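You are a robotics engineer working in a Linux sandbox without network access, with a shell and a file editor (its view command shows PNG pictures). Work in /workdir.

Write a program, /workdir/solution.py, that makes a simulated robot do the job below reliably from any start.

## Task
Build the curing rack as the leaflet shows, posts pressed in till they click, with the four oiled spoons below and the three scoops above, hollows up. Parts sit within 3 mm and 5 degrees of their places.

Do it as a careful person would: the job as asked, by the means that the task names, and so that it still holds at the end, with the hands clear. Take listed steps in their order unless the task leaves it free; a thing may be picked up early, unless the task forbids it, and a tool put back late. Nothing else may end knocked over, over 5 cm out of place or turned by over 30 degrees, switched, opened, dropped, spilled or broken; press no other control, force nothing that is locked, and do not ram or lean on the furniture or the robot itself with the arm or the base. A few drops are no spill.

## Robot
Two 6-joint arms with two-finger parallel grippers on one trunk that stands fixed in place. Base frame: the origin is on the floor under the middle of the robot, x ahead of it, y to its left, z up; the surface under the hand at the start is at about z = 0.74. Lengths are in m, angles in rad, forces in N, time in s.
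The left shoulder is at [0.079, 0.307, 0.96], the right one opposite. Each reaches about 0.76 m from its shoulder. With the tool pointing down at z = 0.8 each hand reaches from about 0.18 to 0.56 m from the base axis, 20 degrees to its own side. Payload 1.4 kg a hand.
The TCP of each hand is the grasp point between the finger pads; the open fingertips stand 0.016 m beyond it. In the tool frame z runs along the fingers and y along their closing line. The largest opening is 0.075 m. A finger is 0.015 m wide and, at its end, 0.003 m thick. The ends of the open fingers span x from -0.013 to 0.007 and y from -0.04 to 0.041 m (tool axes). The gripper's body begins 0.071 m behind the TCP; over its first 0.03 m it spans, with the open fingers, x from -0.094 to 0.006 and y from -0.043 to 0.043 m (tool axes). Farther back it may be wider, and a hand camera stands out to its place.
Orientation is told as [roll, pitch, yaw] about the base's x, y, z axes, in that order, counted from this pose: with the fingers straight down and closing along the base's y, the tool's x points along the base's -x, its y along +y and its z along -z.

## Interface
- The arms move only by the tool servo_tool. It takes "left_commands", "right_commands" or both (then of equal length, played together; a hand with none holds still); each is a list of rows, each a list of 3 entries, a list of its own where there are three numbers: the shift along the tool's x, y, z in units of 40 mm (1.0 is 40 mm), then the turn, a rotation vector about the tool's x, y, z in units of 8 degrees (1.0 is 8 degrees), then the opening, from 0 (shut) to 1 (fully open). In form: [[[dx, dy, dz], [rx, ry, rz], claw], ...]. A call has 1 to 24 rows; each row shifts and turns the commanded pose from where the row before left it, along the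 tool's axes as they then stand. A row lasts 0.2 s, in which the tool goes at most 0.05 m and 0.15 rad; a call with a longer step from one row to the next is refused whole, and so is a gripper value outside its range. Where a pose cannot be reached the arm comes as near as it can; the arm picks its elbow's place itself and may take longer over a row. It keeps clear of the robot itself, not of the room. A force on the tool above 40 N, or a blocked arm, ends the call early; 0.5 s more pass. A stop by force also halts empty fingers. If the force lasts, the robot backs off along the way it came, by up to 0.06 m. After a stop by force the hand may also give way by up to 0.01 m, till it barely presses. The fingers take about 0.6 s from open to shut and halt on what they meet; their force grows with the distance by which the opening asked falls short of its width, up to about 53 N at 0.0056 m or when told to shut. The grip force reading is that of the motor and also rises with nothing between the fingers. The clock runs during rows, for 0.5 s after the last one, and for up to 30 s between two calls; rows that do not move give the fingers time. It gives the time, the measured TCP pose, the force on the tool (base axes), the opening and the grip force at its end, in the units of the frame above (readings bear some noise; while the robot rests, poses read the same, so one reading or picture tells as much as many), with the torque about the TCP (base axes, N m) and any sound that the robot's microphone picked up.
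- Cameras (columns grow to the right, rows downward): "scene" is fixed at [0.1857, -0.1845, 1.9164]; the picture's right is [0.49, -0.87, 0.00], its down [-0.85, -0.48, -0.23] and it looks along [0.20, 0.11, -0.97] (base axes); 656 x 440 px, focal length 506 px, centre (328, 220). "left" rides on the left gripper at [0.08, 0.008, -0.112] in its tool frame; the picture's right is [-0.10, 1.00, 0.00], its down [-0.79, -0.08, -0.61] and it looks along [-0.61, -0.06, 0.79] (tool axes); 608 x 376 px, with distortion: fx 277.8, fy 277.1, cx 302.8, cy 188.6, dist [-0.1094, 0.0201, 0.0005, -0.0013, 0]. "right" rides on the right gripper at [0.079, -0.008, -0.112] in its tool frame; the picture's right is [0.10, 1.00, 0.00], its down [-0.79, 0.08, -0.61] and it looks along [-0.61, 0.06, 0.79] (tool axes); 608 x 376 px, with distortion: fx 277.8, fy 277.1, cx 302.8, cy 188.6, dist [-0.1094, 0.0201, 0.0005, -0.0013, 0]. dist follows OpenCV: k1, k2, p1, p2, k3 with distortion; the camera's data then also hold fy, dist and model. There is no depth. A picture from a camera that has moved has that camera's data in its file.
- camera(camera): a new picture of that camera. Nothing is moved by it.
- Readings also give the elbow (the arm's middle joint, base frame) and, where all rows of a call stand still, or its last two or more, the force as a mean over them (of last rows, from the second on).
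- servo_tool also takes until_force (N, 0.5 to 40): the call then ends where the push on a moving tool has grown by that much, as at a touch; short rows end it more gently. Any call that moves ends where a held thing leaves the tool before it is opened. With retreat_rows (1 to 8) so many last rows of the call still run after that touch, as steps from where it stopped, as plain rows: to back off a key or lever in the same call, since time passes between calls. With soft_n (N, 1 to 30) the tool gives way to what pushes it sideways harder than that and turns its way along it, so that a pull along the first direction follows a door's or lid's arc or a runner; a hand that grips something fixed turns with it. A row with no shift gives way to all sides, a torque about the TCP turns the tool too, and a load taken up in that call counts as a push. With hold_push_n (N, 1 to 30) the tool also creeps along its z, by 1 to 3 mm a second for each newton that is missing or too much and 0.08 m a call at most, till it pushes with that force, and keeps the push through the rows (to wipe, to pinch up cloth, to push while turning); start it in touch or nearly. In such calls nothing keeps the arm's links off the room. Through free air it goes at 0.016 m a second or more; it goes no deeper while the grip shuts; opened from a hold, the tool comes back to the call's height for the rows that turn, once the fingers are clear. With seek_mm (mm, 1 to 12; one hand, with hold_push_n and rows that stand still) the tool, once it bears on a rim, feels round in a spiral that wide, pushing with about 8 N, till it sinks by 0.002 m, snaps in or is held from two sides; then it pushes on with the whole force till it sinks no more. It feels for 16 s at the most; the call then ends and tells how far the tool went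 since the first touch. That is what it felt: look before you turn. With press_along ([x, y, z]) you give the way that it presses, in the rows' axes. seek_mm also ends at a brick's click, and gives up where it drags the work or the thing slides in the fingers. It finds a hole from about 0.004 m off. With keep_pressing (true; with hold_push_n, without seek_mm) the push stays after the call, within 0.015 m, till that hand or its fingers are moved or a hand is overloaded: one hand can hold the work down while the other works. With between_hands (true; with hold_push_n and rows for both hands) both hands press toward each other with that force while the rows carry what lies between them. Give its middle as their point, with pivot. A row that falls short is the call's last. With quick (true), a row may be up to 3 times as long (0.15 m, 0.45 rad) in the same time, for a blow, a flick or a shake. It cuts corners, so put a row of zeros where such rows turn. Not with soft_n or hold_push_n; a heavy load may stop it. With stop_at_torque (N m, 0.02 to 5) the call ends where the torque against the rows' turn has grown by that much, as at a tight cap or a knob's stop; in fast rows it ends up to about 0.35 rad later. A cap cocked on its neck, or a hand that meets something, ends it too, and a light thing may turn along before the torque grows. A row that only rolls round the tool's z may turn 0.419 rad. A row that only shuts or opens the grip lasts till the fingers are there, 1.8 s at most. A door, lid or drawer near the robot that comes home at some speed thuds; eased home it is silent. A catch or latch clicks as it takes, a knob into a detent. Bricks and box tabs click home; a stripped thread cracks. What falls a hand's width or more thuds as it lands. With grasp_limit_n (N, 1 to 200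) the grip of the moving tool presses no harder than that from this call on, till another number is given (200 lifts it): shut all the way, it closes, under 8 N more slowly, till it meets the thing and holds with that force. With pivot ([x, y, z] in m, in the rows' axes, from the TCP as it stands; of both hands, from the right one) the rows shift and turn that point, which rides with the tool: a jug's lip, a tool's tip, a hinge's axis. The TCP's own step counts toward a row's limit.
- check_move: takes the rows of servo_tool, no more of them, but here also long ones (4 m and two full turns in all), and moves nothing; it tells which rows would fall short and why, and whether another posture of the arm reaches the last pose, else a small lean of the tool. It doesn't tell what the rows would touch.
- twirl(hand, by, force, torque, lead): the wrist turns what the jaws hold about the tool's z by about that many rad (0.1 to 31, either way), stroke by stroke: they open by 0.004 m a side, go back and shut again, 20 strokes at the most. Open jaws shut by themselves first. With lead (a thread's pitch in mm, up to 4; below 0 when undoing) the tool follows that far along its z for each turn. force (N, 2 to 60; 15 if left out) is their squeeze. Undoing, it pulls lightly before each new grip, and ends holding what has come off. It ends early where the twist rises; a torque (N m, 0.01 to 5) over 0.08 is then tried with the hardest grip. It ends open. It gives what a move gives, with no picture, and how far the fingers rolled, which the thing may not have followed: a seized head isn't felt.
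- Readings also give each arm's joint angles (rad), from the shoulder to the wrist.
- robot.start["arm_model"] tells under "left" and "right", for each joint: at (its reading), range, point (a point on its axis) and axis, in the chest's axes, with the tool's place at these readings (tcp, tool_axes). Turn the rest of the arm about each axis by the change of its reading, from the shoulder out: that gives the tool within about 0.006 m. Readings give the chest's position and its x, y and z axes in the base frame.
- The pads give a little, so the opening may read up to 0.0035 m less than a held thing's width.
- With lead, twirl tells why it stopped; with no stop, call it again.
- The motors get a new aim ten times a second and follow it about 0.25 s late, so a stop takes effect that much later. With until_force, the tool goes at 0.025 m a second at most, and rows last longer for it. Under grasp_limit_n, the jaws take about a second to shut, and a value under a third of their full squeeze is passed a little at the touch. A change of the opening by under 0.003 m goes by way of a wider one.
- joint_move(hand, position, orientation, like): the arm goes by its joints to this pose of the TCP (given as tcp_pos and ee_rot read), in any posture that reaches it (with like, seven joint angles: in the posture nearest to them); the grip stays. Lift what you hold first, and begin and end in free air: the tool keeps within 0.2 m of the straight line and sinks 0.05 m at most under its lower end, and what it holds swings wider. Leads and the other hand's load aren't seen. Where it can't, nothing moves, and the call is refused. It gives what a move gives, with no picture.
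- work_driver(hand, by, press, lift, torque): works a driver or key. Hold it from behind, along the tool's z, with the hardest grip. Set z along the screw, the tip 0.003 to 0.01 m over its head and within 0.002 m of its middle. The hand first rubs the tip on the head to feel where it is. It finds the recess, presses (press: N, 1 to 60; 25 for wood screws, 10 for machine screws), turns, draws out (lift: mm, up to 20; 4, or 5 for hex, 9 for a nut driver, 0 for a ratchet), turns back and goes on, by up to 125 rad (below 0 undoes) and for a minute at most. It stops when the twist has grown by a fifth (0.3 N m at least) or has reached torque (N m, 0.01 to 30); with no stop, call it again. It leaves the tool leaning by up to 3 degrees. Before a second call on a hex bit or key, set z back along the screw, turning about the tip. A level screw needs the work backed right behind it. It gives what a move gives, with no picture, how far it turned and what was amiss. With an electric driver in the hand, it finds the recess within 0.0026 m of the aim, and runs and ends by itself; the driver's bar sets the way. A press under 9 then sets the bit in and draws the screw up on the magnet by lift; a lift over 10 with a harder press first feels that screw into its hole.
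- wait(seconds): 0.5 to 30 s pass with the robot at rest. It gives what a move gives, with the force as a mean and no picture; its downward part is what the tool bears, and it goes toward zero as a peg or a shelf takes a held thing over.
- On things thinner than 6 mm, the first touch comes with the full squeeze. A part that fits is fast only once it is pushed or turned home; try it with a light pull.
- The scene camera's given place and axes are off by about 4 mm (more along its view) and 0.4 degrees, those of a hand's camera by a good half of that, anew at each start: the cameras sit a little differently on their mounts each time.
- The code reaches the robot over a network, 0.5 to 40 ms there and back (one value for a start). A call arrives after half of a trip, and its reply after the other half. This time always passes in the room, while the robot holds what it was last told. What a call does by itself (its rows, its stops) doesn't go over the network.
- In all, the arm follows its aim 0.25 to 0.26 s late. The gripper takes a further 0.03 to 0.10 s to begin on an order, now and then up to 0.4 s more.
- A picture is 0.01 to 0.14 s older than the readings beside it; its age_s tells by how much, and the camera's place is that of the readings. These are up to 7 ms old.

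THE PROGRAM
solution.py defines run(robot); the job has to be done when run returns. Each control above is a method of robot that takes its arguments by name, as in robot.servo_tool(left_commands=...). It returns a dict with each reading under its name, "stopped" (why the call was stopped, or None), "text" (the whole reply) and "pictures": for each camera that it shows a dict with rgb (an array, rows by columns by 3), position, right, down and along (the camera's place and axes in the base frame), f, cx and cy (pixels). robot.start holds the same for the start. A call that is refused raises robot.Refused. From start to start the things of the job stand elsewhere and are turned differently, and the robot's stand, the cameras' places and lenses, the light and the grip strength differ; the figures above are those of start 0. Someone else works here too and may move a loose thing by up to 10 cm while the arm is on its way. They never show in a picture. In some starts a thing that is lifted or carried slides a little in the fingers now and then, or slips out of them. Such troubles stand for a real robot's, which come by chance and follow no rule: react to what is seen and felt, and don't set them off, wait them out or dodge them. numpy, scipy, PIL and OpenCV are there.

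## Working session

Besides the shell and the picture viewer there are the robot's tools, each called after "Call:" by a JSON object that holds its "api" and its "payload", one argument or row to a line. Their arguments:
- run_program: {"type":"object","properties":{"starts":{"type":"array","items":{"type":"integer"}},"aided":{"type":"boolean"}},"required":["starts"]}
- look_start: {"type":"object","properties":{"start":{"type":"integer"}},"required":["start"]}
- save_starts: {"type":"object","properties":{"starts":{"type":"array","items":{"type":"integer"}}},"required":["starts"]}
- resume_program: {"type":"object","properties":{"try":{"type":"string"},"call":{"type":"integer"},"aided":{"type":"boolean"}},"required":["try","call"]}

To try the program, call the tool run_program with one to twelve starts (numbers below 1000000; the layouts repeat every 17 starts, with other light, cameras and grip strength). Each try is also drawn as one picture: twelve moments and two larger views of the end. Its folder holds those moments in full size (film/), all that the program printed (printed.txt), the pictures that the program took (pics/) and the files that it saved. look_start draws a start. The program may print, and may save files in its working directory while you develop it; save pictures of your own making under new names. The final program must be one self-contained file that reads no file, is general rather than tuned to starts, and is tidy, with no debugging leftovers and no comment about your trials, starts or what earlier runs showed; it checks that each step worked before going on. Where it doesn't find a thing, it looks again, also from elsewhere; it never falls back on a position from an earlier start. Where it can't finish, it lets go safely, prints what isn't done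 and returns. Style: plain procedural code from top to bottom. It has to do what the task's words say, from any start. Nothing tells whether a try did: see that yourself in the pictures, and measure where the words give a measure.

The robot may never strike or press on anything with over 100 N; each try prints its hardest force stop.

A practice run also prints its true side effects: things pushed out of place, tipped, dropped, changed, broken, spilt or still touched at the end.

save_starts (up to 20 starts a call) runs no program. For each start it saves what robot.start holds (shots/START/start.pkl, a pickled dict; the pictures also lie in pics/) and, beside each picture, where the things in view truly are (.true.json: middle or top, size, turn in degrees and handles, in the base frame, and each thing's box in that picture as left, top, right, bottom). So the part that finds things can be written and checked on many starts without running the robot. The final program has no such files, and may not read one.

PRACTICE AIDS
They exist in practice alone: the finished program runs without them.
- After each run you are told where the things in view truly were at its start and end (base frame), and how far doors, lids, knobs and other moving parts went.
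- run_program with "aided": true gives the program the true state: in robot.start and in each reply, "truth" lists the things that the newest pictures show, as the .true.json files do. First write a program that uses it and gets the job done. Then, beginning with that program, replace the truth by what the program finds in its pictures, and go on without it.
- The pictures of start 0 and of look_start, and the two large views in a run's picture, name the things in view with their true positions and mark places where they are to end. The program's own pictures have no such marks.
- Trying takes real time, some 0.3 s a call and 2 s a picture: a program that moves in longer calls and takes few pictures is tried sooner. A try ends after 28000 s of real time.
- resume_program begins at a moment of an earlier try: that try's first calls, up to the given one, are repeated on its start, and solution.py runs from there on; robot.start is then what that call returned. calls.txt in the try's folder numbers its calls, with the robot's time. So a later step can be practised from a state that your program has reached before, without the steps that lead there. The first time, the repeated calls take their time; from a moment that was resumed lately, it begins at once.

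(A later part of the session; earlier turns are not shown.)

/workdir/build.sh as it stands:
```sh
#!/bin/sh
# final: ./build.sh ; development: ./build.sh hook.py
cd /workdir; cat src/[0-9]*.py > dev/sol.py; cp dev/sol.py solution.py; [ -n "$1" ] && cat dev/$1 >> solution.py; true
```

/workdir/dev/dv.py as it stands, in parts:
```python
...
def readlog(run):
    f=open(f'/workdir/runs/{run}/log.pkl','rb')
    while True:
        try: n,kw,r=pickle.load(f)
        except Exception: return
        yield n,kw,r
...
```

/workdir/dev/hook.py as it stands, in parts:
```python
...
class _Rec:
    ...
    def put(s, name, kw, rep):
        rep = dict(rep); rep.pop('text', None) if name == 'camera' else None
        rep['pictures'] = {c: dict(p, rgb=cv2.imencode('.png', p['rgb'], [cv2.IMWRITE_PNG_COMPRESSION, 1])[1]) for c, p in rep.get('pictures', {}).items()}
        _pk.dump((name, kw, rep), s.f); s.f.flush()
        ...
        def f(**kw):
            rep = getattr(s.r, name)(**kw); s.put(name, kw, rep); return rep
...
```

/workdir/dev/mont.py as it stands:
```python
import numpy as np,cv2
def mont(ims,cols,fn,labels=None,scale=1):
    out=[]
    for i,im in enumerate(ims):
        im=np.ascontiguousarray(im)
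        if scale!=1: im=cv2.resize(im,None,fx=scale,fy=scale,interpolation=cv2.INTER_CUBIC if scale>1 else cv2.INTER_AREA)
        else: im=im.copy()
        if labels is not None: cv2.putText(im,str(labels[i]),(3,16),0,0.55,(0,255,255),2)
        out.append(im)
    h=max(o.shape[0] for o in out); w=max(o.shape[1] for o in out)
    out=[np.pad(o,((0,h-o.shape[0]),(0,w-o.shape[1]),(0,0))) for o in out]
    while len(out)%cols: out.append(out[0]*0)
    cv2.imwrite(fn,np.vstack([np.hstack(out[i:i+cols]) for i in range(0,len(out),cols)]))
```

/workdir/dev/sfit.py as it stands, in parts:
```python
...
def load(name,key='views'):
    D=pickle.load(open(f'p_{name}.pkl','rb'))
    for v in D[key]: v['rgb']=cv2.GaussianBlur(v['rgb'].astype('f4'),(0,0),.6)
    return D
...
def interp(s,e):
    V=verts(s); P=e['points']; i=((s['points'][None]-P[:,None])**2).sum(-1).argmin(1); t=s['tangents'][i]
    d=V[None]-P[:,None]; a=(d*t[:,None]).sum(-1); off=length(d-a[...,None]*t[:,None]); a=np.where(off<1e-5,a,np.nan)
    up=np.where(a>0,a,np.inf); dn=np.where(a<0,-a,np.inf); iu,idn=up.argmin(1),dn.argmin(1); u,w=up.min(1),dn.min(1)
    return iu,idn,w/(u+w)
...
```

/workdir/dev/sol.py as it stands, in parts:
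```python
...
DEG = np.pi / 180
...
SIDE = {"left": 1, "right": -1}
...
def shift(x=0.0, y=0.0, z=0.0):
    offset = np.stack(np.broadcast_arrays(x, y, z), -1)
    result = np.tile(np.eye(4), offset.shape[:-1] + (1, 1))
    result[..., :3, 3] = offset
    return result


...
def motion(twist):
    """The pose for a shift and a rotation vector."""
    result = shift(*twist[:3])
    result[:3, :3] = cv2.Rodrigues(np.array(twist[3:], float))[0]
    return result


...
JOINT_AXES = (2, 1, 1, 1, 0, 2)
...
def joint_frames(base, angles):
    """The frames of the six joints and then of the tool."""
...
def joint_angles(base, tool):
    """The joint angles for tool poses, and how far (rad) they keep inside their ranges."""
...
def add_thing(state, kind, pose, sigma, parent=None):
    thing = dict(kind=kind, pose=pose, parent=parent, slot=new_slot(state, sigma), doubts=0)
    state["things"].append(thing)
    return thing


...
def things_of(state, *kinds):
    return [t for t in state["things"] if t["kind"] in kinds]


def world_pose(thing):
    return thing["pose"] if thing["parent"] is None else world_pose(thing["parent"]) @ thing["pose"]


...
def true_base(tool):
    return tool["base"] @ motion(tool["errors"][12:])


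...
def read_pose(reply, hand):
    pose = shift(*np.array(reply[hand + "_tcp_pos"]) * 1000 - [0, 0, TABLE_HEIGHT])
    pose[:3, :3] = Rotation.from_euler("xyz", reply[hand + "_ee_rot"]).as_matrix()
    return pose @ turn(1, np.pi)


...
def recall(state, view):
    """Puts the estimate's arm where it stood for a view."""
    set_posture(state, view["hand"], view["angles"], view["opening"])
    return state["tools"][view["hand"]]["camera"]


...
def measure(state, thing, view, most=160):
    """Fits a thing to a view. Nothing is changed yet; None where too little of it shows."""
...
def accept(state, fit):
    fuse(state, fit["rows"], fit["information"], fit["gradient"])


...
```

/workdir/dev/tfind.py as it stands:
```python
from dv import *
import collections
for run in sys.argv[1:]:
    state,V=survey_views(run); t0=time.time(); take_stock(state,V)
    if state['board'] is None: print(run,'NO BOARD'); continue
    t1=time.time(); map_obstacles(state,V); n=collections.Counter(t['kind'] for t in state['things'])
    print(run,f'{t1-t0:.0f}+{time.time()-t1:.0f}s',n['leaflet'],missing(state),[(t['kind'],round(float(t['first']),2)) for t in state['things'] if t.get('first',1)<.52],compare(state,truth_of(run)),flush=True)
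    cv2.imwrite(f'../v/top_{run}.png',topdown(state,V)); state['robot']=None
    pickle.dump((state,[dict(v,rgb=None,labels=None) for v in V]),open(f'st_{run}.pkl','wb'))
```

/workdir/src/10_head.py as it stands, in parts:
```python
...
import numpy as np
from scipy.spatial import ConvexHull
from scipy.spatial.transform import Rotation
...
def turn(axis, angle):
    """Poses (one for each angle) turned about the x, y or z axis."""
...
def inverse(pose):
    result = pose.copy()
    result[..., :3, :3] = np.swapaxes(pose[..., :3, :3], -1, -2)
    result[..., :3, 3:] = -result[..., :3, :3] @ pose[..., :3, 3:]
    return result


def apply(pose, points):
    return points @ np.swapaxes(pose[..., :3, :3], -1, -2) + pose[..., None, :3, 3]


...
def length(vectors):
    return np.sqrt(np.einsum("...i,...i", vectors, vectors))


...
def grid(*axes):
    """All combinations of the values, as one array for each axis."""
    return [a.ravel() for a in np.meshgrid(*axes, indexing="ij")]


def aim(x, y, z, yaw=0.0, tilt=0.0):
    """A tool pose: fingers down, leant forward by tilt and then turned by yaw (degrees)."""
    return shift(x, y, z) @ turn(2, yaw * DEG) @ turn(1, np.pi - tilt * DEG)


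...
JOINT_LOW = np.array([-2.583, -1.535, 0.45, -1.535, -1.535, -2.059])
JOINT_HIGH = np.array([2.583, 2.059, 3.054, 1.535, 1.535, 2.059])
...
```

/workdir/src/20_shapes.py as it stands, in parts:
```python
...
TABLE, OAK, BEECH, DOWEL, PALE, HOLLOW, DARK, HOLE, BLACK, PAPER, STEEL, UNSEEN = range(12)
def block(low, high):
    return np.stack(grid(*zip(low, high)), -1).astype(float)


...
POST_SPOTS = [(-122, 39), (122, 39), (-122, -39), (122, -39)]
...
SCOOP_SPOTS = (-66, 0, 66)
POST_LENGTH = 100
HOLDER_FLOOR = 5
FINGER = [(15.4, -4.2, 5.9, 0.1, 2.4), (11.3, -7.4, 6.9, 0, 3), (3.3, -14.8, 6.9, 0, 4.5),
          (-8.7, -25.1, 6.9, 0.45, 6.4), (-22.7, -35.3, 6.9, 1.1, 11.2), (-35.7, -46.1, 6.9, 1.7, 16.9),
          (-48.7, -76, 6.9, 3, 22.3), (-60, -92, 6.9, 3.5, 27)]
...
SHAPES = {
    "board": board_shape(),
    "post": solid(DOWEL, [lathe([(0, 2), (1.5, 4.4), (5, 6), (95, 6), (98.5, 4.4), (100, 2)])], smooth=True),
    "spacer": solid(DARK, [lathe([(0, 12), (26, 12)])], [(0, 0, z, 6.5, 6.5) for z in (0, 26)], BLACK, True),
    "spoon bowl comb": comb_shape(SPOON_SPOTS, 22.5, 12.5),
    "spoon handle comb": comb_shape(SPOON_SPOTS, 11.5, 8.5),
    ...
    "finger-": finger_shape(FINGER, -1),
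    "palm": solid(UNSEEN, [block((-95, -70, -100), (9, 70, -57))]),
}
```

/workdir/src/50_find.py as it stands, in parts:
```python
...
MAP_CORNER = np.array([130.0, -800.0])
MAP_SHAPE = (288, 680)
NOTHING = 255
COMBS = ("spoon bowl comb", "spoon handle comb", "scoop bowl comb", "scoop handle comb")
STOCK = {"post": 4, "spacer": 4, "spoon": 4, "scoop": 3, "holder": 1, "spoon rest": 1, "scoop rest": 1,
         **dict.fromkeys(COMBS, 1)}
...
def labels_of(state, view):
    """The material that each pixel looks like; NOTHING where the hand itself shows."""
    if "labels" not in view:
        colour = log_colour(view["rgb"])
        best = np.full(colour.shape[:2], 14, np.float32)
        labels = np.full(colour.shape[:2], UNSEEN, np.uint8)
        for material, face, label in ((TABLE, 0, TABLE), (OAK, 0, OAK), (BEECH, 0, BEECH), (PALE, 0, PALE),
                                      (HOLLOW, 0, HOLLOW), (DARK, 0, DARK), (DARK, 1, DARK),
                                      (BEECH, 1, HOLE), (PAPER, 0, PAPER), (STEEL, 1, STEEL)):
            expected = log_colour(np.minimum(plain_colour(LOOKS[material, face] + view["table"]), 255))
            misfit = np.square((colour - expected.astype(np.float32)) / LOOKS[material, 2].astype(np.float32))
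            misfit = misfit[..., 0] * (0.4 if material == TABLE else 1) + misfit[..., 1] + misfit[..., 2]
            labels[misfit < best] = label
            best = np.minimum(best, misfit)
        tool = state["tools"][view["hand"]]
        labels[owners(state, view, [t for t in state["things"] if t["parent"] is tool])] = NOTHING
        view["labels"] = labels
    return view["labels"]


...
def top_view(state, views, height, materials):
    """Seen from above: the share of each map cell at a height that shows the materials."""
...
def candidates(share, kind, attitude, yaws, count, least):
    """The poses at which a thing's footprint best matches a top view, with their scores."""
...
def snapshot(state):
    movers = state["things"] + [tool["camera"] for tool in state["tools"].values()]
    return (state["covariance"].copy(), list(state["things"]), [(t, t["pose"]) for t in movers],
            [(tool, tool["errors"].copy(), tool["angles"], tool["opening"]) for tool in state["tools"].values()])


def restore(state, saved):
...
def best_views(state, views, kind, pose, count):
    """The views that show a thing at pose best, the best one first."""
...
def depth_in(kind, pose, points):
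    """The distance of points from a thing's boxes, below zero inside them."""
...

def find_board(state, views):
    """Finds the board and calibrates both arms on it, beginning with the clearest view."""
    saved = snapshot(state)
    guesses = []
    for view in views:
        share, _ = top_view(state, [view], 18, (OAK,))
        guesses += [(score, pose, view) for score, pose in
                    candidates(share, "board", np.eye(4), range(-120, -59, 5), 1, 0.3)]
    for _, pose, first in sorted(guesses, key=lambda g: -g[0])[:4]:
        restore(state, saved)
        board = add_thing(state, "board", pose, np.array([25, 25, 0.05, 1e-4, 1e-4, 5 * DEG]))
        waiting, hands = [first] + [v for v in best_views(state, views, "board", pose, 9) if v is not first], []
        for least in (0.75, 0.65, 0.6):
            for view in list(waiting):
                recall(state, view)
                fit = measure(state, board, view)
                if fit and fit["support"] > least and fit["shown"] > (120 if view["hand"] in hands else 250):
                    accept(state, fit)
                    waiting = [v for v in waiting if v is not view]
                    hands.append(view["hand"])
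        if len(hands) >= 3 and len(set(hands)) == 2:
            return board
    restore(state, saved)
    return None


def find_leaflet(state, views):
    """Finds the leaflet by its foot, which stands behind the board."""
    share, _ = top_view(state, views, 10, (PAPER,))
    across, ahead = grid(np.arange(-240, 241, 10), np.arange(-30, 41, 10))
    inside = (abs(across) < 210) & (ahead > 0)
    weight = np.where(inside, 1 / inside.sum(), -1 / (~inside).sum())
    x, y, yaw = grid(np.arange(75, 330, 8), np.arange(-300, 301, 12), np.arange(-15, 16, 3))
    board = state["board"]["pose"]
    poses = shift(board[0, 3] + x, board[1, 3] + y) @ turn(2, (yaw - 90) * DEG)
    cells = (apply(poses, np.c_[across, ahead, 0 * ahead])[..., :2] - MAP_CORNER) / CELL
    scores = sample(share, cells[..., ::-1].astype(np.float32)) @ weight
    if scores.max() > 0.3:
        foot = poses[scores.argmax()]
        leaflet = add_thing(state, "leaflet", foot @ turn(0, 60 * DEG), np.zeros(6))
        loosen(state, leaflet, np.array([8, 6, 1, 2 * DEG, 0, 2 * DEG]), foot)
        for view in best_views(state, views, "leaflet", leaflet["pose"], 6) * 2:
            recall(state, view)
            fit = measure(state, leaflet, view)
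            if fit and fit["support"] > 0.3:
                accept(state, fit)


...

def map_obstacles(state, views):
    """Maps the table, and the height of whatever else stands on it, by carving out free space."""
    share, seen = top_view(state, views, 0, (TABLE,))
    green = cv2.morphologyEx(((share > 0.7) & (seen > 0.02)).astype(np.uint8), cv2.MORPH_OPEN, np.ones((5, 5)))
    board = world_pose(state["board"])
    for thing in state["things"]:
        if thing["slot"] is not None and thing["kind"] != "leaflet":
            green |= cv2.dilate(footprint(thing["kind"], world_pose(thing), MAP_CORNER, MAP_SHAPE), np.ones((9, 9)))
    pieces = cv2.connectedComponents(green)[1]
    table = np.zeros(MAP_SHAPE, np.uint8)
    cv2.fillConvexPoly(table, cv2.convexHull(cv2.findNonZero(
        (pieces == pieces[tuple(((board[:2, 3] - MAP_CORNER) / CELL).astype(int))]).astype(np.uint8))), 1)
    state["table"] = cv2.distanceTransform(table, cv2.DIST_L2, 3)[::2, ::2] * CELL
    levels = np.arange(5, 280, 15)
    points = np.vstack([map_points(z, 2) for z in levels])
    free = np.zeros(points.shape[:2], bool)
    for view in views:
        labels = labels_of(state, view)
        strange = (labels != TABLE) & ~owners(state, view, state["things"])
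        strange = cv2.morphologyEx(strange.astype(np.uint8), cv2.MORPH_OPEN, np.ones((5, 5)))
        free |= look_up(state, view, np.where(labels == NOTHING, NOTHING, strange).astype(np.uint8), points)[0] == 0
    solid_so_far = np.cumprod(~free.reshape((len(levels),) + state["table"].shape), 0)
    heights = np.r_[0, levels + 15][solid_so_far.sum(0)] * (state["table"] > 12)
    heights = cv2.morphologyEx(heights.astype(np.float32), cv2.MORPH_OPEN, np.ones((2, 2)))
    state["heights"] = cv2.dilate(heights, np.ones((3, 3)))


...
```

```bash
cd /workdir/dev; cat > t10.py <<'E'
from dv import *
for n in (43,45,49):
    k=0
    for name,kw,r in readlog(f'007_start{n}'):
        if name=='start':
            cmd={h:read_pose(r,h) for h in SIDE}; base={h:shift(60,300*s,220) for h,s in SIDE.items()}
        elif name=='servo_tool':
            k+=1
            for h in SIDE:
                if h+'_commands' in kw:
                    for row in kw[h+'_commands']: cmd[h]=cmd[h]@motion(np.r_[np.array(row[0])*40,np.array(row[1])*8*DEG])
                    P=read_pose(r,h); q=joint_angles(base[h],P)[0]; qc=joint_angles(base[h],cmd[h])[0]
                    F=np.array(r[h+'_wrist_force']);T=np.array(r[h+'_ft_torque']); fr=joint_frames(base[h],q)
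                    tau=np.array([f[:3,a]@(T+np.cross((fr[-1][:3,3]-f[:3,3])/1000,F)) for f,a in zip(fr,JOINT_AXES)])
                    if P[2,3]<48 and (n==43 or F[2]>9): print(n,k,r['time'],len(kw[h+'_commands']),list(kw)[1:],P[:3,3].round(1),(cmd[h]-P)[:3,3].round(1),F,T,((qc-q)/DEG).round(1),tau.round(1),(r['stopped'] or '')[:30])
                    if r['stopped'] or 'hold_push_n' in kw: cmd[h]=P
E
python t10.py
```

```text
43 23 74.6 3 [] [347.1 -42.7  47.7] [-0.6  1.4 -0.8] [-0.3 -0.3  2.7] [-0.09  0.02  0.01] [ 0.1  0.1 -0.  -0.2 -0.2  0. ] [ 0.  -0.8 -0.3  0.2  0.  -0. ] 
43 24 75.8 3 [] [346.2 -42.7  44.6] [-0.2  1.  -2. ] [-0.8 -0.8  2.8] [-0.06 -0.01 -0.06] [ 0.1  0.3  0.1 -0.5 -0.2 -0.1] [-0.1 -0.8 -0.1  0.3  0.   0. ] 
43 25 77.0 3 [] [346.2 -42.8  38.7] [ 0.2  0.8 -1.2] [-0.9 -0.5  3.5] [-0.03  0.04 -0.06] [ 0.   0.1  0.1 -0.5 -0.2 -0.2] [ 0.  -1.  -0.3  0.3 -0.1  0.1] 
43 26 78.1 3 [] [346.  -43.2  37.2] [ 0.8  1.1 -3. ] [ 0.5 -0.2  9.4] [-0.13  0.1  -0.06] [ 0.   0.4  0.2 -0.9 -0.2 -0.3] [-0.2 -3.3 -1.9  0.   0.   0.1] 
43 27 79.3 3 [] [346.1 -44.2  35.9] [ 1.3  2.4 -7.6] [-1.6 -1.4 21.8] [-0.3   0.13 -0.05] [ 0.1  1.1  0.3 -1.9 -0.1 -0.2] [-0.  -7.2 -3.4  0.6 -0.1  0.1] 
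43 28 80.4 3 [] [344.2 -44.7  31.1] [  3.6   4.2 -11.3] [-3.1 -2.7 30.5] [-0.29  0.02 -0.01] [ 0.1  1.4  0.9 -3.8 -0.  -0.1] [  0.  -10.1  -4.3   1.1  -0.1   0. ] 
43 31 87.2 8 ['until_force'] [347.4 -42.6  38.3] [ -0.3   0.7 -24.5] [-4.9 -3.2  1.9] [ 0.01 -0.01  0.  ] [ 0.1  3.3  1.2 -4.7  0.2  0.6] [ 0.3  0.3  1.9  1.4 -0.2  0. ] stopped in row 5 (right hand):
43 32 88.1 2 [] [347.5 -42.2  38.2] [-0.1 -0.4  0.1] [-4.6 -4.   1.8] [0.   0.03 0.05] [-0.  -0.1  0.1 -0.  -0.  -0.1] [ 0.1  0.5  2.1  1.5 -0.  -0.1] 
43 33 91.1 12 ['hold_push_n', 'press_along'] [346.9 -42.6  35.7] [0.5 0.  2.6] [-1.6 -1.5 22.4] [-0.27  0.11  0.11] [-0.1 -0.6  0.4 -0.3 -0.1 -0.2] [ 0.1 -7.5 -3.5  0.6 -0.1 -0.1] 
43 34 92.0 2 [] [346.9 -42.6  35.7] [0. 0. 0.] [-1.8 -1.6 22.3] [-0.26  0.08  0.03] [0. 0. 0. 0. 0. 0.] [ 0.  -7.5 -3.4  0.7 -0.1 -0. ] 
43 39 101.2 3 [] [346.1 -44.5  44.9] [0.8 0.4 9. ] [-4.6 -3.1  3.7] [-0.06  0.09 -0.09] [-0.3 -1.8 -0.7  2.6 -0.7 -0.7] [ 0.2 -0.3  1.4  0.8 -0.   0.1] 
43 40 102.4 3 [] [347.8 -42.1  43.2] [-0.7 -0.3  7.7] [0.  0.8 3.5] [-0.09  0.02 -0.06] [-0.2 -1.8 -0.6  2.9 -0.6 -0.5] [ 0.2 -1.3 -1.1 -0.5  0.   0. ] 
43 41 103.5 3 [] [349.6 -39.6  41.4] [-4.1 -3.5  4.2] [-1.7 -1.   9.5] [-0.08  0.07 -0.06] [-0.1 -1.7 -0.5  4.  -0.4 -0.3] [ 0.1 -3.1 -1.6 -0.8  0.   0. ] 
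43 42 104.7 3 [] [352.7 -37.1  40.4] [-10.7  -9.1  -2.2] [-6.8 -5.3 16.5] [-0.2   0.13 -0.01] [-0.1 -1.5 -0.3  5.7 -0.5 -0.1] [ 0.2 -4.4 -0.5 -0.3  0.1 -0.1] 
43 43 106.0 4 [] [354.5 -35.4  39.2] [-19.3 -16.6 -11. ] [-8.  -5.5 24.4] [-0.19  0.09 -0.01] [-0.2 -1.  -0.3  8.5 -0.7  0.1] [ 0.5 -7.2 -2.2 -1.3  0.  -0. ] 
43 44 107.8 6 [] [354.5 -36.3  33.5] [-28.3 -23.5 -17.2] [-8.5 -6.1 30.4] [-0.22 -0.03 -0.03] [-0.1 -0.9 -0.2 11.1 -1.   0.3] [ 0.4 -9.3 -3.3 -2.   0.2 -0.1] 
43 47 114.4 8 ['until_force'] [349.  -38.7  42.5] [ -2.9  -4.9 -16.4] [ 1.6  1.8 -2.2] [0.04 0.   0.02] [-0.2  3.   0.3 -1.8 -0.3 -1. ] [ 0.1  0.4 -0.5 -0.2 -0.1  0. ] stopped in row 5 (right hand):
43 48 115.3 2 [] [349.1 -38.7  42.6] [-0.1  0.  -0.1] [ 0.3  0.7 -1.8] [ 0.07 -0.05 -0.01] [ 0.  0.  0. -0.  0.  0.] [ 0.1  0.5  0.1  0.  -0.1  0. ] 
43 49 118.3 12 ['hold_push_n', 'press_along'] [373.8 -17.1  38.4] [-24.8 -21.6   4.1] [-1.7 -1.4 14.1] [-0.06 -0.06 -0.05] [-0.  -6.6  0.4 14.9 -0.6 -0. ] [-0.  -5.3 -2.9 -1.9  0.2 -0. ] 
43 50 119.2 2 [] [373.8 -17.1  38.4] [0. 0. 0.] [-1.2 -1.1 14. ] [-0.08 -0.05 -0.03] [0. 0. 0. 0. 0. 0.] [-0.  -5.3 -3.1 -1.9  0.2 -0. ] 
45 26 78.6 3 [] [452.5  -9.7  36.1] [ 0.4 -0.4 -5.1] [5.  5.  9.6] [-0.12  0.15 -0.09] [-0.1  0.4  0.5 -1.  -0.3 -0.4] [ 0.4 -5.6 -4.4 -1.6 -0.1  0.2] 
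45 27 79.7 3 [] [451.9  -9.6  34.5] [ 0.8 -0.1 -9.9] [-6.4 -4.1 14. ] [-0.04  0.1  -0.04] [-0.1  1.1  0.3 -1.4 -0.2 -0.6] [ 0.2 -5.  -0.8  1.9 -0.1  0. ] 
45 28 80.9 3 [] [451.2 -10.3  32.2] [  1.9   0.9 -16.5] [-1.1 -1.1 26.7] [-0.13  0.26 -0.1 ] [-0.1  1.9  0.3 -2.4 -0.3 -0.7] [ -0.2 -11.9  -5.7   0.5   0.    0.1] 
45 29 82.2 4 [] [448.3 -11.9  25.6] [  5.9   3.4 -20.4] [ 0.   0.6 31.7] [-0.12  0.29 -0.15] [-0.1  2.2  0.6 -4.3 -0.2 -0.6] [  0.1 -14.5  -7.3   0.2  -0.1   0.1] 
45 34 92.6 12 ['hold_push_n', 'press_along'] [452.8  -8.6  33.5] [-1. -1.  4.] [-5.  -3.4 20.5] [0.   0.16 0.07] [-0.1 -0.7  0.4  0.4 -0.1 -0.1] [ 0.2 -8.4 -2.9  1.5 -0.1 -0.1] 
45 35 93.5 2 [] [452.8  -8.5  33.5] [ 0.  -0.1  0. ] [-3.9 -2.  22.2] [-0.02  0.18  0.06] [-0. -0.  0. -0. -0. -0.] [ 0.4 -9.5 -3.9  1.1 -0.2 -0.1] 
45 42 105.1 3 [] [456.   -6.7  40.4] [-4.2 -1.   7.7] [-4.9 -2.1 14. ] [-0.09  0.13 -0.03] [-0.1 -1.6 -0.2  2.8 -1.1 -0.9] [ 0.6 -5.5 -2.2 -0.6 -0.   0. ] 
45 43 106.3 3 [] [457.9  -4.1  38.9] [-9.3 -5.7  0.8] [-8.9 -5.7 18.8] [-0.06  0.26  0.02] [-0.1 -1.2  0.1  3.8 -0.9 -0.7] [ 0.4 -6.8 -1.5 -0.1  0.  -0. ] 
45 49 118.1 12 ['hold_push_n', 'press_along'] [467.    1.1  38.2] [-12.2  -8.2   3.8] [-8.1 -5.6 21.2] [-0.1   0.18  0.1 ] [ 0.  -2.2 -0.   6.1 -0.4 -0.1] [ 0.3 -8.3 -2.7 -0.8  0.1 -0.1] 
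45 50 119.0 2 [] [467.4   1.1  38.2] [-0.4  0.   0. ] [-6.9 -4.8 21.5] [-0.06  0.17  0.06] [ 0.1 -0.  -0.1  0.2  0.1  0.1] [ 0.2 -8.8 -3.4 -1.2  0.2 -0.1] 
49 27 79.1 3 [] [410.6 191.9  33.8] [ 3.5 -1.2 -6.1] [-5.1  2.2 17.1] [-0.04  0.07 -0.08] [ 0.   1.2 -0.2 -1.4 -0.  -0.3] [ 0.1 -4.8 -1.1  1.3 -0.2  0.1] 
49 28 80.2 3 [] [410.7 193.9  31.9] [  5.1  -2.7 -11.7] [-3.6  0.1 28.7] [-0.02  0.14 -0.05] [-0.1  1.7  0.4 -3.4  0.1 -0.2] [-0.4 -9.2 -4.1  1.  -0.  -0. ] 
49 33 90.9 12 ['hold_push_n', 'press_along'] [410.7 193.9  33.1] [ 0.8 -0.1  2.1] [ 1.  -1.1 21.2] [-0.01  0.23 -0.04] [ 0.1 -0.3 -0.   0.1  0.1  0.1] [-0.3 -7.4 -4.5 -0.1  0.   0. ] 
49 34 91.8 2 [] [410.7 193.9  33.1] [0. 0. 0.] [-0.1 -0.4 20.2] [0.   0.25 0.01] [0. 0. 0. 0. 0. 0.] [-0.1 -6.8 -3.7  0.2 -0.  -0. ] 
49 42 104.4 3 [] [417.4 191.3  34.9] [-3.   2.3  4. ] [-4.   1.2 12.4] [ 0.03  0.13 -0.02] [-0.1 -1.5 -0.5  3.3 -0.7 -0.1] [-0.  -3.5 -1.2 -0.6  0.2 -0. ] 
49 48 116.0 12 ['hold_push_n', 'press_along'] [434.5 184.7  33.2] [-20.6   7.3   2.7] [-0.2  0.4 10.8] [-0.07  0.03 -0.01] [-0.1 -4.2 -0.2 10.3 -1.   0. ] [ 0.1 -3.9 -2.6 -1.5  0.1 -0. ] 
49 49 117.0 2 [] [435.  184.3  33.5] [-0.5  0.4 -0.3] [-1.1  1.3 10.7] [-0.1  -0.01 -0.06] [ 0.1 -0.   0.1  0.   0.1 -0. ] [ 0.3 -3.8 -2.2 -1.3  0.1  0. ] 
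```

```bash
cd /workdir
cat > src/55_plan.py <<'E'
# ---------------------------------------------------------------- planning
#
# Arms and what they carry are covered with balls (x, y, z, radius), other things with boxes.

def finger_balls():
    levels = np.array(FINGER)[::-1]
    balls = []
    for z in (14.1, 9, 4, -2, -9, -17, -26, -36, -47, -58):
        front, back, inner, outer = [np.interp(z, levels[:, 0], column) for column in levels[:, 1:].T]
        radius = (outer - inner) / 2
        count = int((back - front - 2 * radius) / max(7, 1.4 * radius)) + 2
        balls += [(x, inner + radius, z, radius) for x in np.linspace(front + radius, back - radius, count)]
    return np.array(balls)


def thing_balls(kind):
    shape = SHAPES[kind]
    cells = np.unique((shape["points"] // 9).astype(int), axis=0, return_index=True)[1]
    return np.c_[shape["points"][cells], np.ones(len(cells))]


FINGER_BALLS = finger_balls()
BODY_BALLS = np.array([(x, y, z, 15) for x in (-82, -57, -31, -6) for y in (-31, -10, 10, 31) for z in (-74, -92)]
                      + [(-44, 0, -115, 35), (-44, 0, -145, 37), (-44, 0, -170, 42), (85, 0, -119, 25),
                         (60, 0, -128, 16), (35, 0, -132, 16), (10, 0, -132, 16)], float)
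FOREARM_BALLS = np.array([(-60, 0, z, 42) for z in (65, 125, 185, 245)], float)
LOAD_BALLS = {kind: thing_balls(kind) for kind in STOCK}
AMPLE = 30.0


def room(state, points, radii, ignore):
    """How far balls keep from things and obstacles, and how far they keep above table and board."""
    flat, radii = points.reshape(-1, 3), np.broadcast_to(radii, points.shape[:-1]).ravel()
    field = state["field"]
    cells = np.clip(((flat - np.r_[MAP_CORNER, 0]) / FIELD_CELL + 0.5).astype(int), 0, np.array(field.shape) - 1)
    gap, floor = field[tuple(cells.T)] - radii, flat[:, 2] - radii
    columns, reach = np.ascontiguousarray(flat.T), radii + AMPLE
    for thing in state["things"]:
        if any(thing is other or thing["parent"] is other for other in ignore):
            continue
        pose, boxes = world_pose(thing), SHAPES[thing["kind"]]["boxes"]
        corners = apply(pose, block(boxes[:, 0].min(0), boxes[:, 1].max(0)))
        near = np.flatnonzero(columns[2] - reach < corners[:, 2].max())
        for axis in (1, 0):
            values = columns[axis, near]
            near = near[(values + reach[near] > corners[:, axis].min()) & (values - reach[near] < corners[:, axis].max())]
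        if thing["kind"] == "board":
            over = depth_in("board", pose, flat[near] * [1, 1, 0] + [0, 0, 9]) < radii[near] + 3
            floor[near] -= BOARD_TOP * over
        elif len(near):
            gap[near] = np.minimum(gap[near], depth_in(thing["kind"], pose, flat[near]) - radii[near])
    return np.minimum(gap, AMPLE).reshape(points.shape[:-1]).min(-1), floor.reshape(points.shape[:-1]).min(-1)


def clearance(state, tool, angles, opening, ignore=(), load=None):
    """The room that an arm has in each of the postures (true angles), with its load if one is given."""
    frames = joint_frames(true_base(tool), angles)
    finger = FINGER_BALLS + [0, opening / 2, 0, 0]
    groups = [(frames[6], np.vstack([finger, finger * [1, -1, 1, 1], BODY_BALLS])), (frames[2], FOREARM_BALLS)]
    if load is not None:
        groups.append((frames[6] @ load["pose"], LOAD_BALLS[load["kind"]]))
    points = np.concatenate([apply(frame, balls[:, :3]) for frame, balls in groups], -2)
    return room(state, points, np.concatenate([balls[:, 3] for _, balls in groups]), (tool,) + tuple(ignore))


def reach_for(tool, poses):
    """True joint angles for tool poses, and their slack; the elbow's counts less as the arm straightens."""
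    angles, slack = joint_angles(true_base(tool), poses)
    readings = angles - tool["errors"][:6]
    inside = np.minimum((readings - JOINT_LOW) * [1, 1, 0.4, 1, 1, 1], JOINT_HIGH - readings).min(-1)
    return angles, np.where(slack < -0.03, slack, inside)


def strain(tool, poses, rise):
    """The cost of standing at tool poses and of rising from there; infinite where out of reach."""
    angles, slack = reach_for(tool, poses)
    slack = np.minimum(slack, reach_for(tool, shift(z=rise) @ poses)[1] + 0.02)
    cost = 60 * np.maximum(0.25 - slack, 0) ** 2 + 4 * (1 + poses[..., 2, 2]) + 0.1 * angles[..., 5] ** 2
    return angles, np.where(slack > 0.05, cost, np.inf)


def rate(state, tool, poses, rise, opening, ignore=(), sunk=0.0):
    """The cost of tool poses with their strain and the room that they leave."""
    angles, cost = strain(tool, poses, rise)
    flat = cost.reshape(-1)
    usable = np.flatnonzero(flat < np.inf)
    for i in range(0, len(usable), 400):
        chunk = usable[i:i + 400]
        gap, floor = clearance(state, tool, angles.reshape(-1, 6)[chunk], opening, ignore)
        flat[chunk] += np.where((gap > 1.2) & (floor > 0.3 - sunk), 0.2 * np.maximum(7 - gap, 0) ** 2, np.inf)
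    return flat.reshape(cost.shape)


def closing_width(kind, pose, nearest):
    """The opening at which the fingers meet a thing, of their length from tool z = nearest on."""
    levels = np.array(FINGER)[::-1]
    x, y, z = apply(inverse(pose), SHAPES[kind]["points"]).T
    front, back, inner = [np.interp(z, levels[:, 0], column) for column in levels[:, 1:4].T]
    between = (x > front) & (x < back) & (z > nearest) & (z < levels[-1, 0])
    return 2 * (abs(y) - inner)[between].max(initial=0)


def grip_table(kind):
    """The ways to hold a kind of thing: tool poses in its axes, with costs, widths and symmetries."""
    tilts, yaws, spins = (-25, -12, 0, 10, 20, 30, 38, 45), (0,), (0, 180)
    if kind == "post":
        tilts, spins = (-10, 0, 10, 20, 30, 40, 50, 65, 80, 95), range(0, 360, 15)
        pinches = [(0, z, None, cost) for z, cost in ((45, 2), (62, 0.5), (76, 0), (88, 0.5))]
    elif kind == "spacer":
        pinches, spins = [(0, 14, 3, 0), (0, 18, 10, 1.5)], range(0, 360, 15)
    elif kind in COMBS:
        pinches = [(x, 9, 2, (x / 35) ** 2) for x in range(-100, 101, 20)]
    else:
        places, middle = {"spoon": ((-72, -56, -40, -25, -12, -1, 5, 11), 5), "scoop": ((-45, -35, -26, -18, -11), -10)}[kind]
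        pinches = [(x, 6, tip, cost + ((x - middle) / 28) ** 2) for x in places for tip, cost in ((-3, 0), (1.3, 1))]
        yaws, spins = (0, 180), (0,)
    grips = []
    for x, z, tip, cost in pinches:
        for yaw, tilt in zip(*grid(yaws, tilts)):
            depth = 10 if tip is None else (z - tip - 5 * abs(np.sin(tilt * DEG))) / np.cos(tilt * DEG)
            pose = aim(x, 0, z, yaw, tilt) @ shift(-1, 0, depth - FINGER[0][0])
            width = closing_width(kind, pose, 3)
            if closing_width(kind, pose, -60) < width + 1.5:
                grips.append((pose, shift(x, 0, z), cost, width))
    poses, centres, costs, widths = map(np.array, zip(*grips))
    return dict(poses=poses, centres=centres, costs=costs, widths=widths, spins=turn(2, np.array(spins) * DEG))


GRIPS = {kind: grip_table(kind) for kind in ("post", "spacer", "spoon", "scoop") + COMBS}
SQUARE = [(0, 0, 8, 0), (0, 0, 5, 2)]
SKEWED = {"comb": [(0, r, 8, 5 + (r / 6) ** 2) for r in (-18, -10, 10, 18)],
          "carved": [(0, r, 8, 4 + (r / 18) ** 2) for r in (-45, -30, -15, 15, 30, 45)]
          + [(y, 0, 8 + abs(y) / 3, 6 + (y / 14) ** 2) for y in (-42, -30, -17, 17, 30, 42)]}


def pick_choices(state, hand, thing, skewed):
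    """For each way to hold a thing: the cost of picking it up, and the best approach to it.

    An approach may be skewed (yaw, roll, room beside the fingers, cost): the fingers turn the thing square.
    """
    kind, pose = thing["kind"], world_pose(thing)
    grips, tool = GRIPS[kind], state["tools"][hand]
    family = "comb" if kind in COMBS else "carved" if SHAPES[kind]["material"] == PALE else None
    best, picks = np.full(len(grips["costs"]), np.inf), [None] * len(grips["costs"])
    for yaw, roll, spare, extra in SQUARE + skewed * SKEWED.get(family, []):
        opening = grips["widths"].max() + 2 * spare
        skew = grips["centres"] @ turn(2, yaw * DEG) @ turn(0, roll * DEG) @ inverse(grips["centres"])
        poses = pose @ grips["spins"] @ (skew @ grips["poses"])[:, None]
        poses = shift(z=abs(poses[..., 2, 1]) * opening / 2 * (roll != 0)) @ poses
        costs = rate(state, tool, poses, 60, opening) + (grips["costs"] + extra)[:, None]
        for i in np.flatnonzero(costs.min(1) < best):
            spin = costs[i].argmin()
            best[i] = costs[i, spin]
            picks[i] = dict(hand=hand, thing=thing, grip=inverse(pose) @ poses[i, spin], spin=grips["spins"][spin],
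                            opening=opening, width=grips["widths"][i], skewed=bool(yaw or roll))
    return best, picks


def put_poses(kind, goal, grips):
    """The tool poses, for each grip and each symmetry, that leave a thing at goal."""
    return goal[..., None, None, :, :] @ GRIPS[kind]["spins"] @ grips[:, None]


def put_costs(state, hand, thing, goal, grips, sunk=0.0):
    """For each grip and symmetry the cost of putting a thing at a goal."""
    kind, tool = thing["kind"], state["tools"][hand]
    poses = put_poses(kind, goal_pose(goal), grips)
    costs = rate(state, tool, poses, goal["entry"] + 15, GRIPS[kind]["widths"].max() + 7, (thing,), sunk)
    if goal.get("press"):
        frames = joint_frames(true_base(tool), reach_for(tool, poses)[0])
        for joint in (3, 4):
            arm = goal_pose(goal)[:3, 3] - frames[joint][..., :3, 3]
            costs = costs + (np.cross(frames[joint][..., :3, JOINT_AXES[joint]], arm)[..., 2] / 50) ** 2
    return costs


def goal_pose(goal):
    return goal["pose"] if goal["parent"] is None else world_pose(goal["parent"]) @ goal["pose"]


def free_spots(state, thing, goal):
    """Goals at which a thing can be left for a while."""
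    kind, board = thing["kind"], state["board"]
    if kind == "post":
        spots = [dict(goal, pose=shift(u, v, POST_SEAT + POST_TRAVEL), press=False, final=False) for u, v in POST_SPOTS]
        return [spot for spot in spots if occupant(state, spot, 15) is None]
    turns = {"spacer": [0], "spoon": range(0, 360, 30), "scoop": range(0, 360, 30)}.get(kind, range(0, 180, 15))
    x, y, yaw = grid(np.arange(230, 560, 25), np.arange(-400, 401, 30), turns)
    poses = shift(x, y) @ turn(2, yaw * DEG)
    points = apply(poses, block(SHAPES[kind]["low"], SHAPES[kind]["high"]))
    cells = np.clip(((points[..., :2] - MAP_CORNER) / FIELD_CELL[0]).astype(int), 0, np.array(state["table"].shape) - 1)
    poses = poses[(state["table"][cells[..., 0], cells[..., 1]] > 15).all(1)]
    for stride in (8, 1):
        balls = LOAD_BALLS[kind][::stride]
        gap, floor = room(state, apply(poses, balls[:, :3]), 14.0, (thing,) + tuple(state["tools"].values()))
        poses = poses[(gap > 0) & (floor > balls[:, 2].min() - 14.5)]
    spots = [dict(parent=None, pose=pose, entry=0) for pose in poses]
    if kind in COMBS and not any(t["parent"] is board for t in things_of(state, "spoon")):
        spots += [dict(parent=board, pose=shift(u, 0, BOARD_TOP), entry=25) for u in (-50, 0, 50)]
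    return spots


def occupant(state, goal, within):
    """The thing of a goal's kind that stands about there, if any."""
    for thing in things_of(state, goal["kind"]):
        if length(world_pose(thing)[:3, 3] - goal_pose(goal)[:3, 3]) < within:
            return thing
    return None


def plan_stopover(state, thing, goal, ways):
    """The best place to put a thing down so that a new grip reaches its goal.

    Ways are (hand, grips, their costs) for the first leg. Gives (cost, way, grip's index, spot).
    """
    kind, grips = thing["kind"], GRIPS[thing["kind"]]
    last = {hand: put_costs(state, hand, thing, goal, grips["poses"]).min(1) + grips["costs"] for hand in SIDE}
    spots = free_spots(state, thing, goal)
    spots = [spots[i] for i in state["random"].permutation(len(spots))[:500]]

    def shortlist(grip_poses, costs, count):
        chosen = np.argsort(costs)[:count]
        chosen = chosen[costs[chosen] < np.inf]
        return grip_poses[chosen], costs[chosen], chosen

    def rough(hand, grip_poses, costs):
        grip_poses, costs, _ = shortlist(grip_poses, costs, 60 // len(grips["spins"]) + 2)
        poses = put_poses(kind, np.array([goal_pose(spot) for spot in spots]), grip_poses)
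        return (strain(state["tools"][hand], poses, 40)[1] + costs[:, None]).min((1, 2), initial=np.inf)

    def fine(hand, spot, grip_poses, costs, sunk):
        grip_poses, costs, chosen = shortlist(grip_poses, costs, 60)
        if not len(chosen):
            return np.inf, None
        costs = costs + put_costs(state, hand, thing, spot, grip_poses, sunk).min(1)
        return costs.min(), chosen[costs.argmin()]

    if not spots:
        return np.inf, None, None, None
    if spots[0]["entry"] == 0:
        tips = apply(grips["poses"], FINGER_BALLS[:3, :3])[..., 2].min(1)
        last = {hand: np.where(tips > 1, costs, np.inf) for hand, costs in last.items()}
        ways = [(hand, poses, np.where((len(poses) == 1) | (apply(poses, FINGER_BALLS[:3, :3])[..., 2].min(1) > 1),
                                       costs, np.inf)) for hand, poses, costs in ways]
    guess = np.min([rough(*way) for way in ways], 0) + np.min([rough(h, grips["poses"], last[h]) for h in SIDE], 0)
    best = (np.inf, None, None, None)
    for count, i in enumerate(np.argsort(guess)[:40]):
        if guess[i] >= best[0] or count > 10 and best[0] < np.inf:
            break
        onward = min(fine(hand, spots[i], grips["poses"], last[hand], 0)[0] for hand in SIDE)
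        for way in ways * int(onward < best[0]):
            cost, index = fine(way[0], spots[i], way[1], way[2], 4 * (len(way[1]) == 1))
            if cost + onward < best[0]:
                best = (cost + onward, way, index, spots[i])
    return best


def plan_fetch(state, things, goals):
    """Chooses a thing for the first goal, with an eye on the later ones, and how to pick it up."""
    kind, grips = goals[0]["kind"], GRIPS[goals[0]["kind"]]
    puts = [{hand: put_costs(state, hand, things[0], goal, grips["poses"]).min(1) for hand in SIDE} for goal in goals]
    choices, direct = [], np.zeros((len(goals), len(things)))
    for j, thing in enumerate(things):
        for skewed in (False, True):
            picks = {hand: pick_choices(state, hand, thing, skewed) for hand in SIDE}
            easiest = min(picks[hand][0].min() for hand in SIDE)
            if easiest < 8:
                break
        choices.append(picks)
        direct[:, j] = [min(min((picks[hand][0] + put[hand]).min() for hand in SIDE), easiest + 25, 1e3) for put in puts]
    weighted = direct + 10 * np.minimum(direct, 1e3).min(0) // 1e3 * (np.arange(len(goals)) == 0)[:, None]
    rows, columns = linear_sum_assignment(weighted)
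    for j in sorted(range(len(things)), key=lambda j: (j not in columns[rows == 0], direct[0, j])):
        picks = choices[j]
        cost, hand = min(((picks[hand][0] + puts[0][hand]).min(), hand) for hand in SIDE)
        choice = picks[hand][1][(picks[hand][0] + puts[0][hand]).argmin()]
        if cost > REGRIP_COST + 4 and direct[0, j] < 1e3:
            detour, way, index, _ = plan_stopover(state, things[j], goals[0],
                                                  [(hand, grips["poses"], picks[hand][0]) for hand in SIDE])
            if detour + REGRIP_COST < cost:
                return dict(picks[way[0]][1][index], cost=detour, direct=False)
        if cost < np.inf:
            return dict(choice, cost=cost, direct=True)
    return None


REGRIP_COST = 12


E
python - <<'E'
p='/workdir/src/10_head.py'; s=open(p).read()
s=s.replace("from scipy.spatial import ConvexHull","from scipy.ndimage import distance_transform_edt\nfrom scipy.optimize import linear_sum_assignment\nfrom scipy.spatial import ConvexHull")
open(p,'w').write(s)
p='/workdir/src/20_shapes.py'; s=open(p).read()
s=s.replace("POST_LENGTH = 100\n","BOARD_TOP = 18\nPOST_LENGTH = 100\nPOST_SEAT = 4\nPOST_TRAVEL = 3\n")
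s=s.replace('''[block((-95, -70, -100), (9, 70, -57))]),''','''[block((-95, -70, -100), (9, 70, -57))], boxes=[((-95, -50, -260), (105, 50, -57))]),''')
open(p,'w').write(s)
p='/workdir/src/50_find.py'; s=open(p).read()
s=s.replace("NOTHING = 255\n","FIELD_CELL = np.array([5.0, 5.0, 10.0])\nNOTHING = 255\n")
s=s.replace('''    state["heights"] = cv2.dilate(heights, np.ones((3, 3)))
''','''    state["heights"] = heights
    state["field"] = obstacle_field(heights)
''')
s=s.replace('''def map_obstacles(''','''def obstacle_field(heights):
    """The distance of each cell from obstacles of the given heights and from the robot's stand."""
    heights = heights.copy()
    heights[:4, 60:260] = np.maximum(heights[:4, 60:260], 120)
    free = np.arange(0, 380, FIELD_CELL[2]) >= heights[..., None]
    return np.minimum(distance_transform_edt(free, FIELD_CELL) - 6, 100).astype(np.int8)


def map_obstacles(''')
old=s[s.index('def find_board('):s.index('def find_leaflet(')]
new='''def find_board(state, views):
    """Finds the board and calibrates the arms on it, beginning with the clearest view."""
    saved = snapshot(state)
    guesses = []
    for view in views:
        share, _ = top_view(state, [view], BOARD_TOP, (OAK,))
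        guesses += [(score, pose, view) for score, pose in
                    candidates(share, "board", np.eye(4), range(-120, -59, 5), 1, 0.3)]
    for _, pose, first in sorted(guesses, key=lambda g: -g[0])[:4]:
        restore(state, saved)
        board = add_thing(state, "board", pose, np.array([25, 25, 0.05, 1e-4, 1e-4, 5 * DEG]))
        waiting, hands = [first] + [v for v in best_views(state, views, "board", pose, 9) if v is not first], []
        for least in (0.75, 0.65, 0.6):
            for view in list(waiting):
                recall(state, view)
                fit = measure(state, board, view)
                if fit and fit["support"] > least and fit["shown"] > (120 if view["hand"] in hands else 250):
                    accept(state, fit)
                    waiting = [v for v in waiting if v is not view]
                    hands.append(view["hand"])
        if len(hands) >= 3:
            state["hands"] = hands
            return board
    restore(state, saved)
    return None


'''
s=s.replace(old,new)
open(p,'w').write(s)
p='/workdir/dev/tfind.py'; s=open(p).read()
s=s.replace("n['leaflet'],","n['leaflet'],''.join(h[0] for h in state['hands']),")
open(p,'w').write(s)
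E
cd /workdir; ./build.sh; cd dev; (python tfind.py 007_start4{3,4,5,6} 006_start3{4,5,6,7} > o1.txt 2>&1 &) ; python tfind.py 007_start{47,48,49,50} 006_start{38,39,40,41,42};  cat o1.txt
```

```text
007_start47 48+7s 1 rlll [] [('scoop', 0.45)] rms 0.6 gauge [ 6.13 -2.6 ] -0.24 
007_start48 46+7s 1 rrll [] [('scoop', 0.5)] rms 0.6 gauge [ 2.06 -2.93] -0.04 MISSING scoop
007_start49 48+7s 1 rllll ['spacer', 'spacer'] [('scoop', 0.46)] rms 1.0 gauge [ 4.69 -1.42] -0.70 MISSING spacer; MISSING spacer
007_start50 45+7s 1 lrrrrlr [] [('scoop', 0.48)] rms 0.7 gauge [3.42 7.85] 0.99 
006_start38 45+6s 1 lllrrr [] [] rms 0.7 gauge [3.11 6.17] 0.54 
006_start39 44+6s 1 rllll [] [('scoop', 0.5)] rms 0.7 gauge [ 7.19 -0.84] -0.27 
006_start40 46+6s 1 lrll [] [('scoop', 0.41)] rms 0.7 gauge [1.06 3.59] 0.38 
006_start41 43+6s 1 rllll [] [('scoop', 0.51), ('scoop', 0.5), ('spoon', 0.45)] rms 2.0 gauge [ 7.09 -3.97] -1.07 spoon[-1.9 -4.2  5.8] dyaw 3.4 tilt 4/0
006_start42 46+6s 1 llrl [] [('scoop', 0.51), ('scoop', 0.47), ('scoop', 0.46)] rms 0.5 gauge [ 5.72 -6.8 ] -0.20 
007_start43 47+6s 1 rlrll [] [('scoop', 0.45)] rms 0.5 gauge [-1.9  10.13] 1.89 
007_start44 43+7s 1 rlll [] [] rms 0.7 gauge [0.44 3.49] 0.98 
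007_start45 49+7s 1 llrl [] [('scoop bowl comb', 0.5), ('scoop', 0.51)] rms 0.8 gauge [12.88 -5.06] -0.47 
007_start46 47+6s 1 rrlll [] [] rms 0.6 gauge [-7.51  4.57] 1.16 
006_start34 45+7s 1 llrrr [] [('scoop', 0.37)] rms 0.7 gauge [ 0.23 13.22] 2.04 MISSING scoop
006_start35 44+7s 1 rlrll [] [] rms 0.7 gauge [-5.68  0.03] -0.36 
006_start36 44+7s 1 lrrll [] [('scoop', 0.44)] rms 0.7 gauge [ 2.   10.06] 1.27 
006_start37 43+6s 1 rllrrl [] [] rms 0.5 gauge [3.59 1.83] 0.06 
```

```bash
cd /workdir/dev; python -c "
import cv2,numpy as np
ims=[cv2.imread(f'../v/top_{n}.png')[:,:440] for n in ('007_start48','006_start34','007_start49','006_start41')]
cv2.imwrite('../v/a.png',cv2.resize(np.vstack([np.hstack(ims[:2]),np.hstack(ims[2:])]),None,fx=1.8,fy=1.8,interpolation=cv2.INTER_CUBIC))
"
```

```text
(no output)
```

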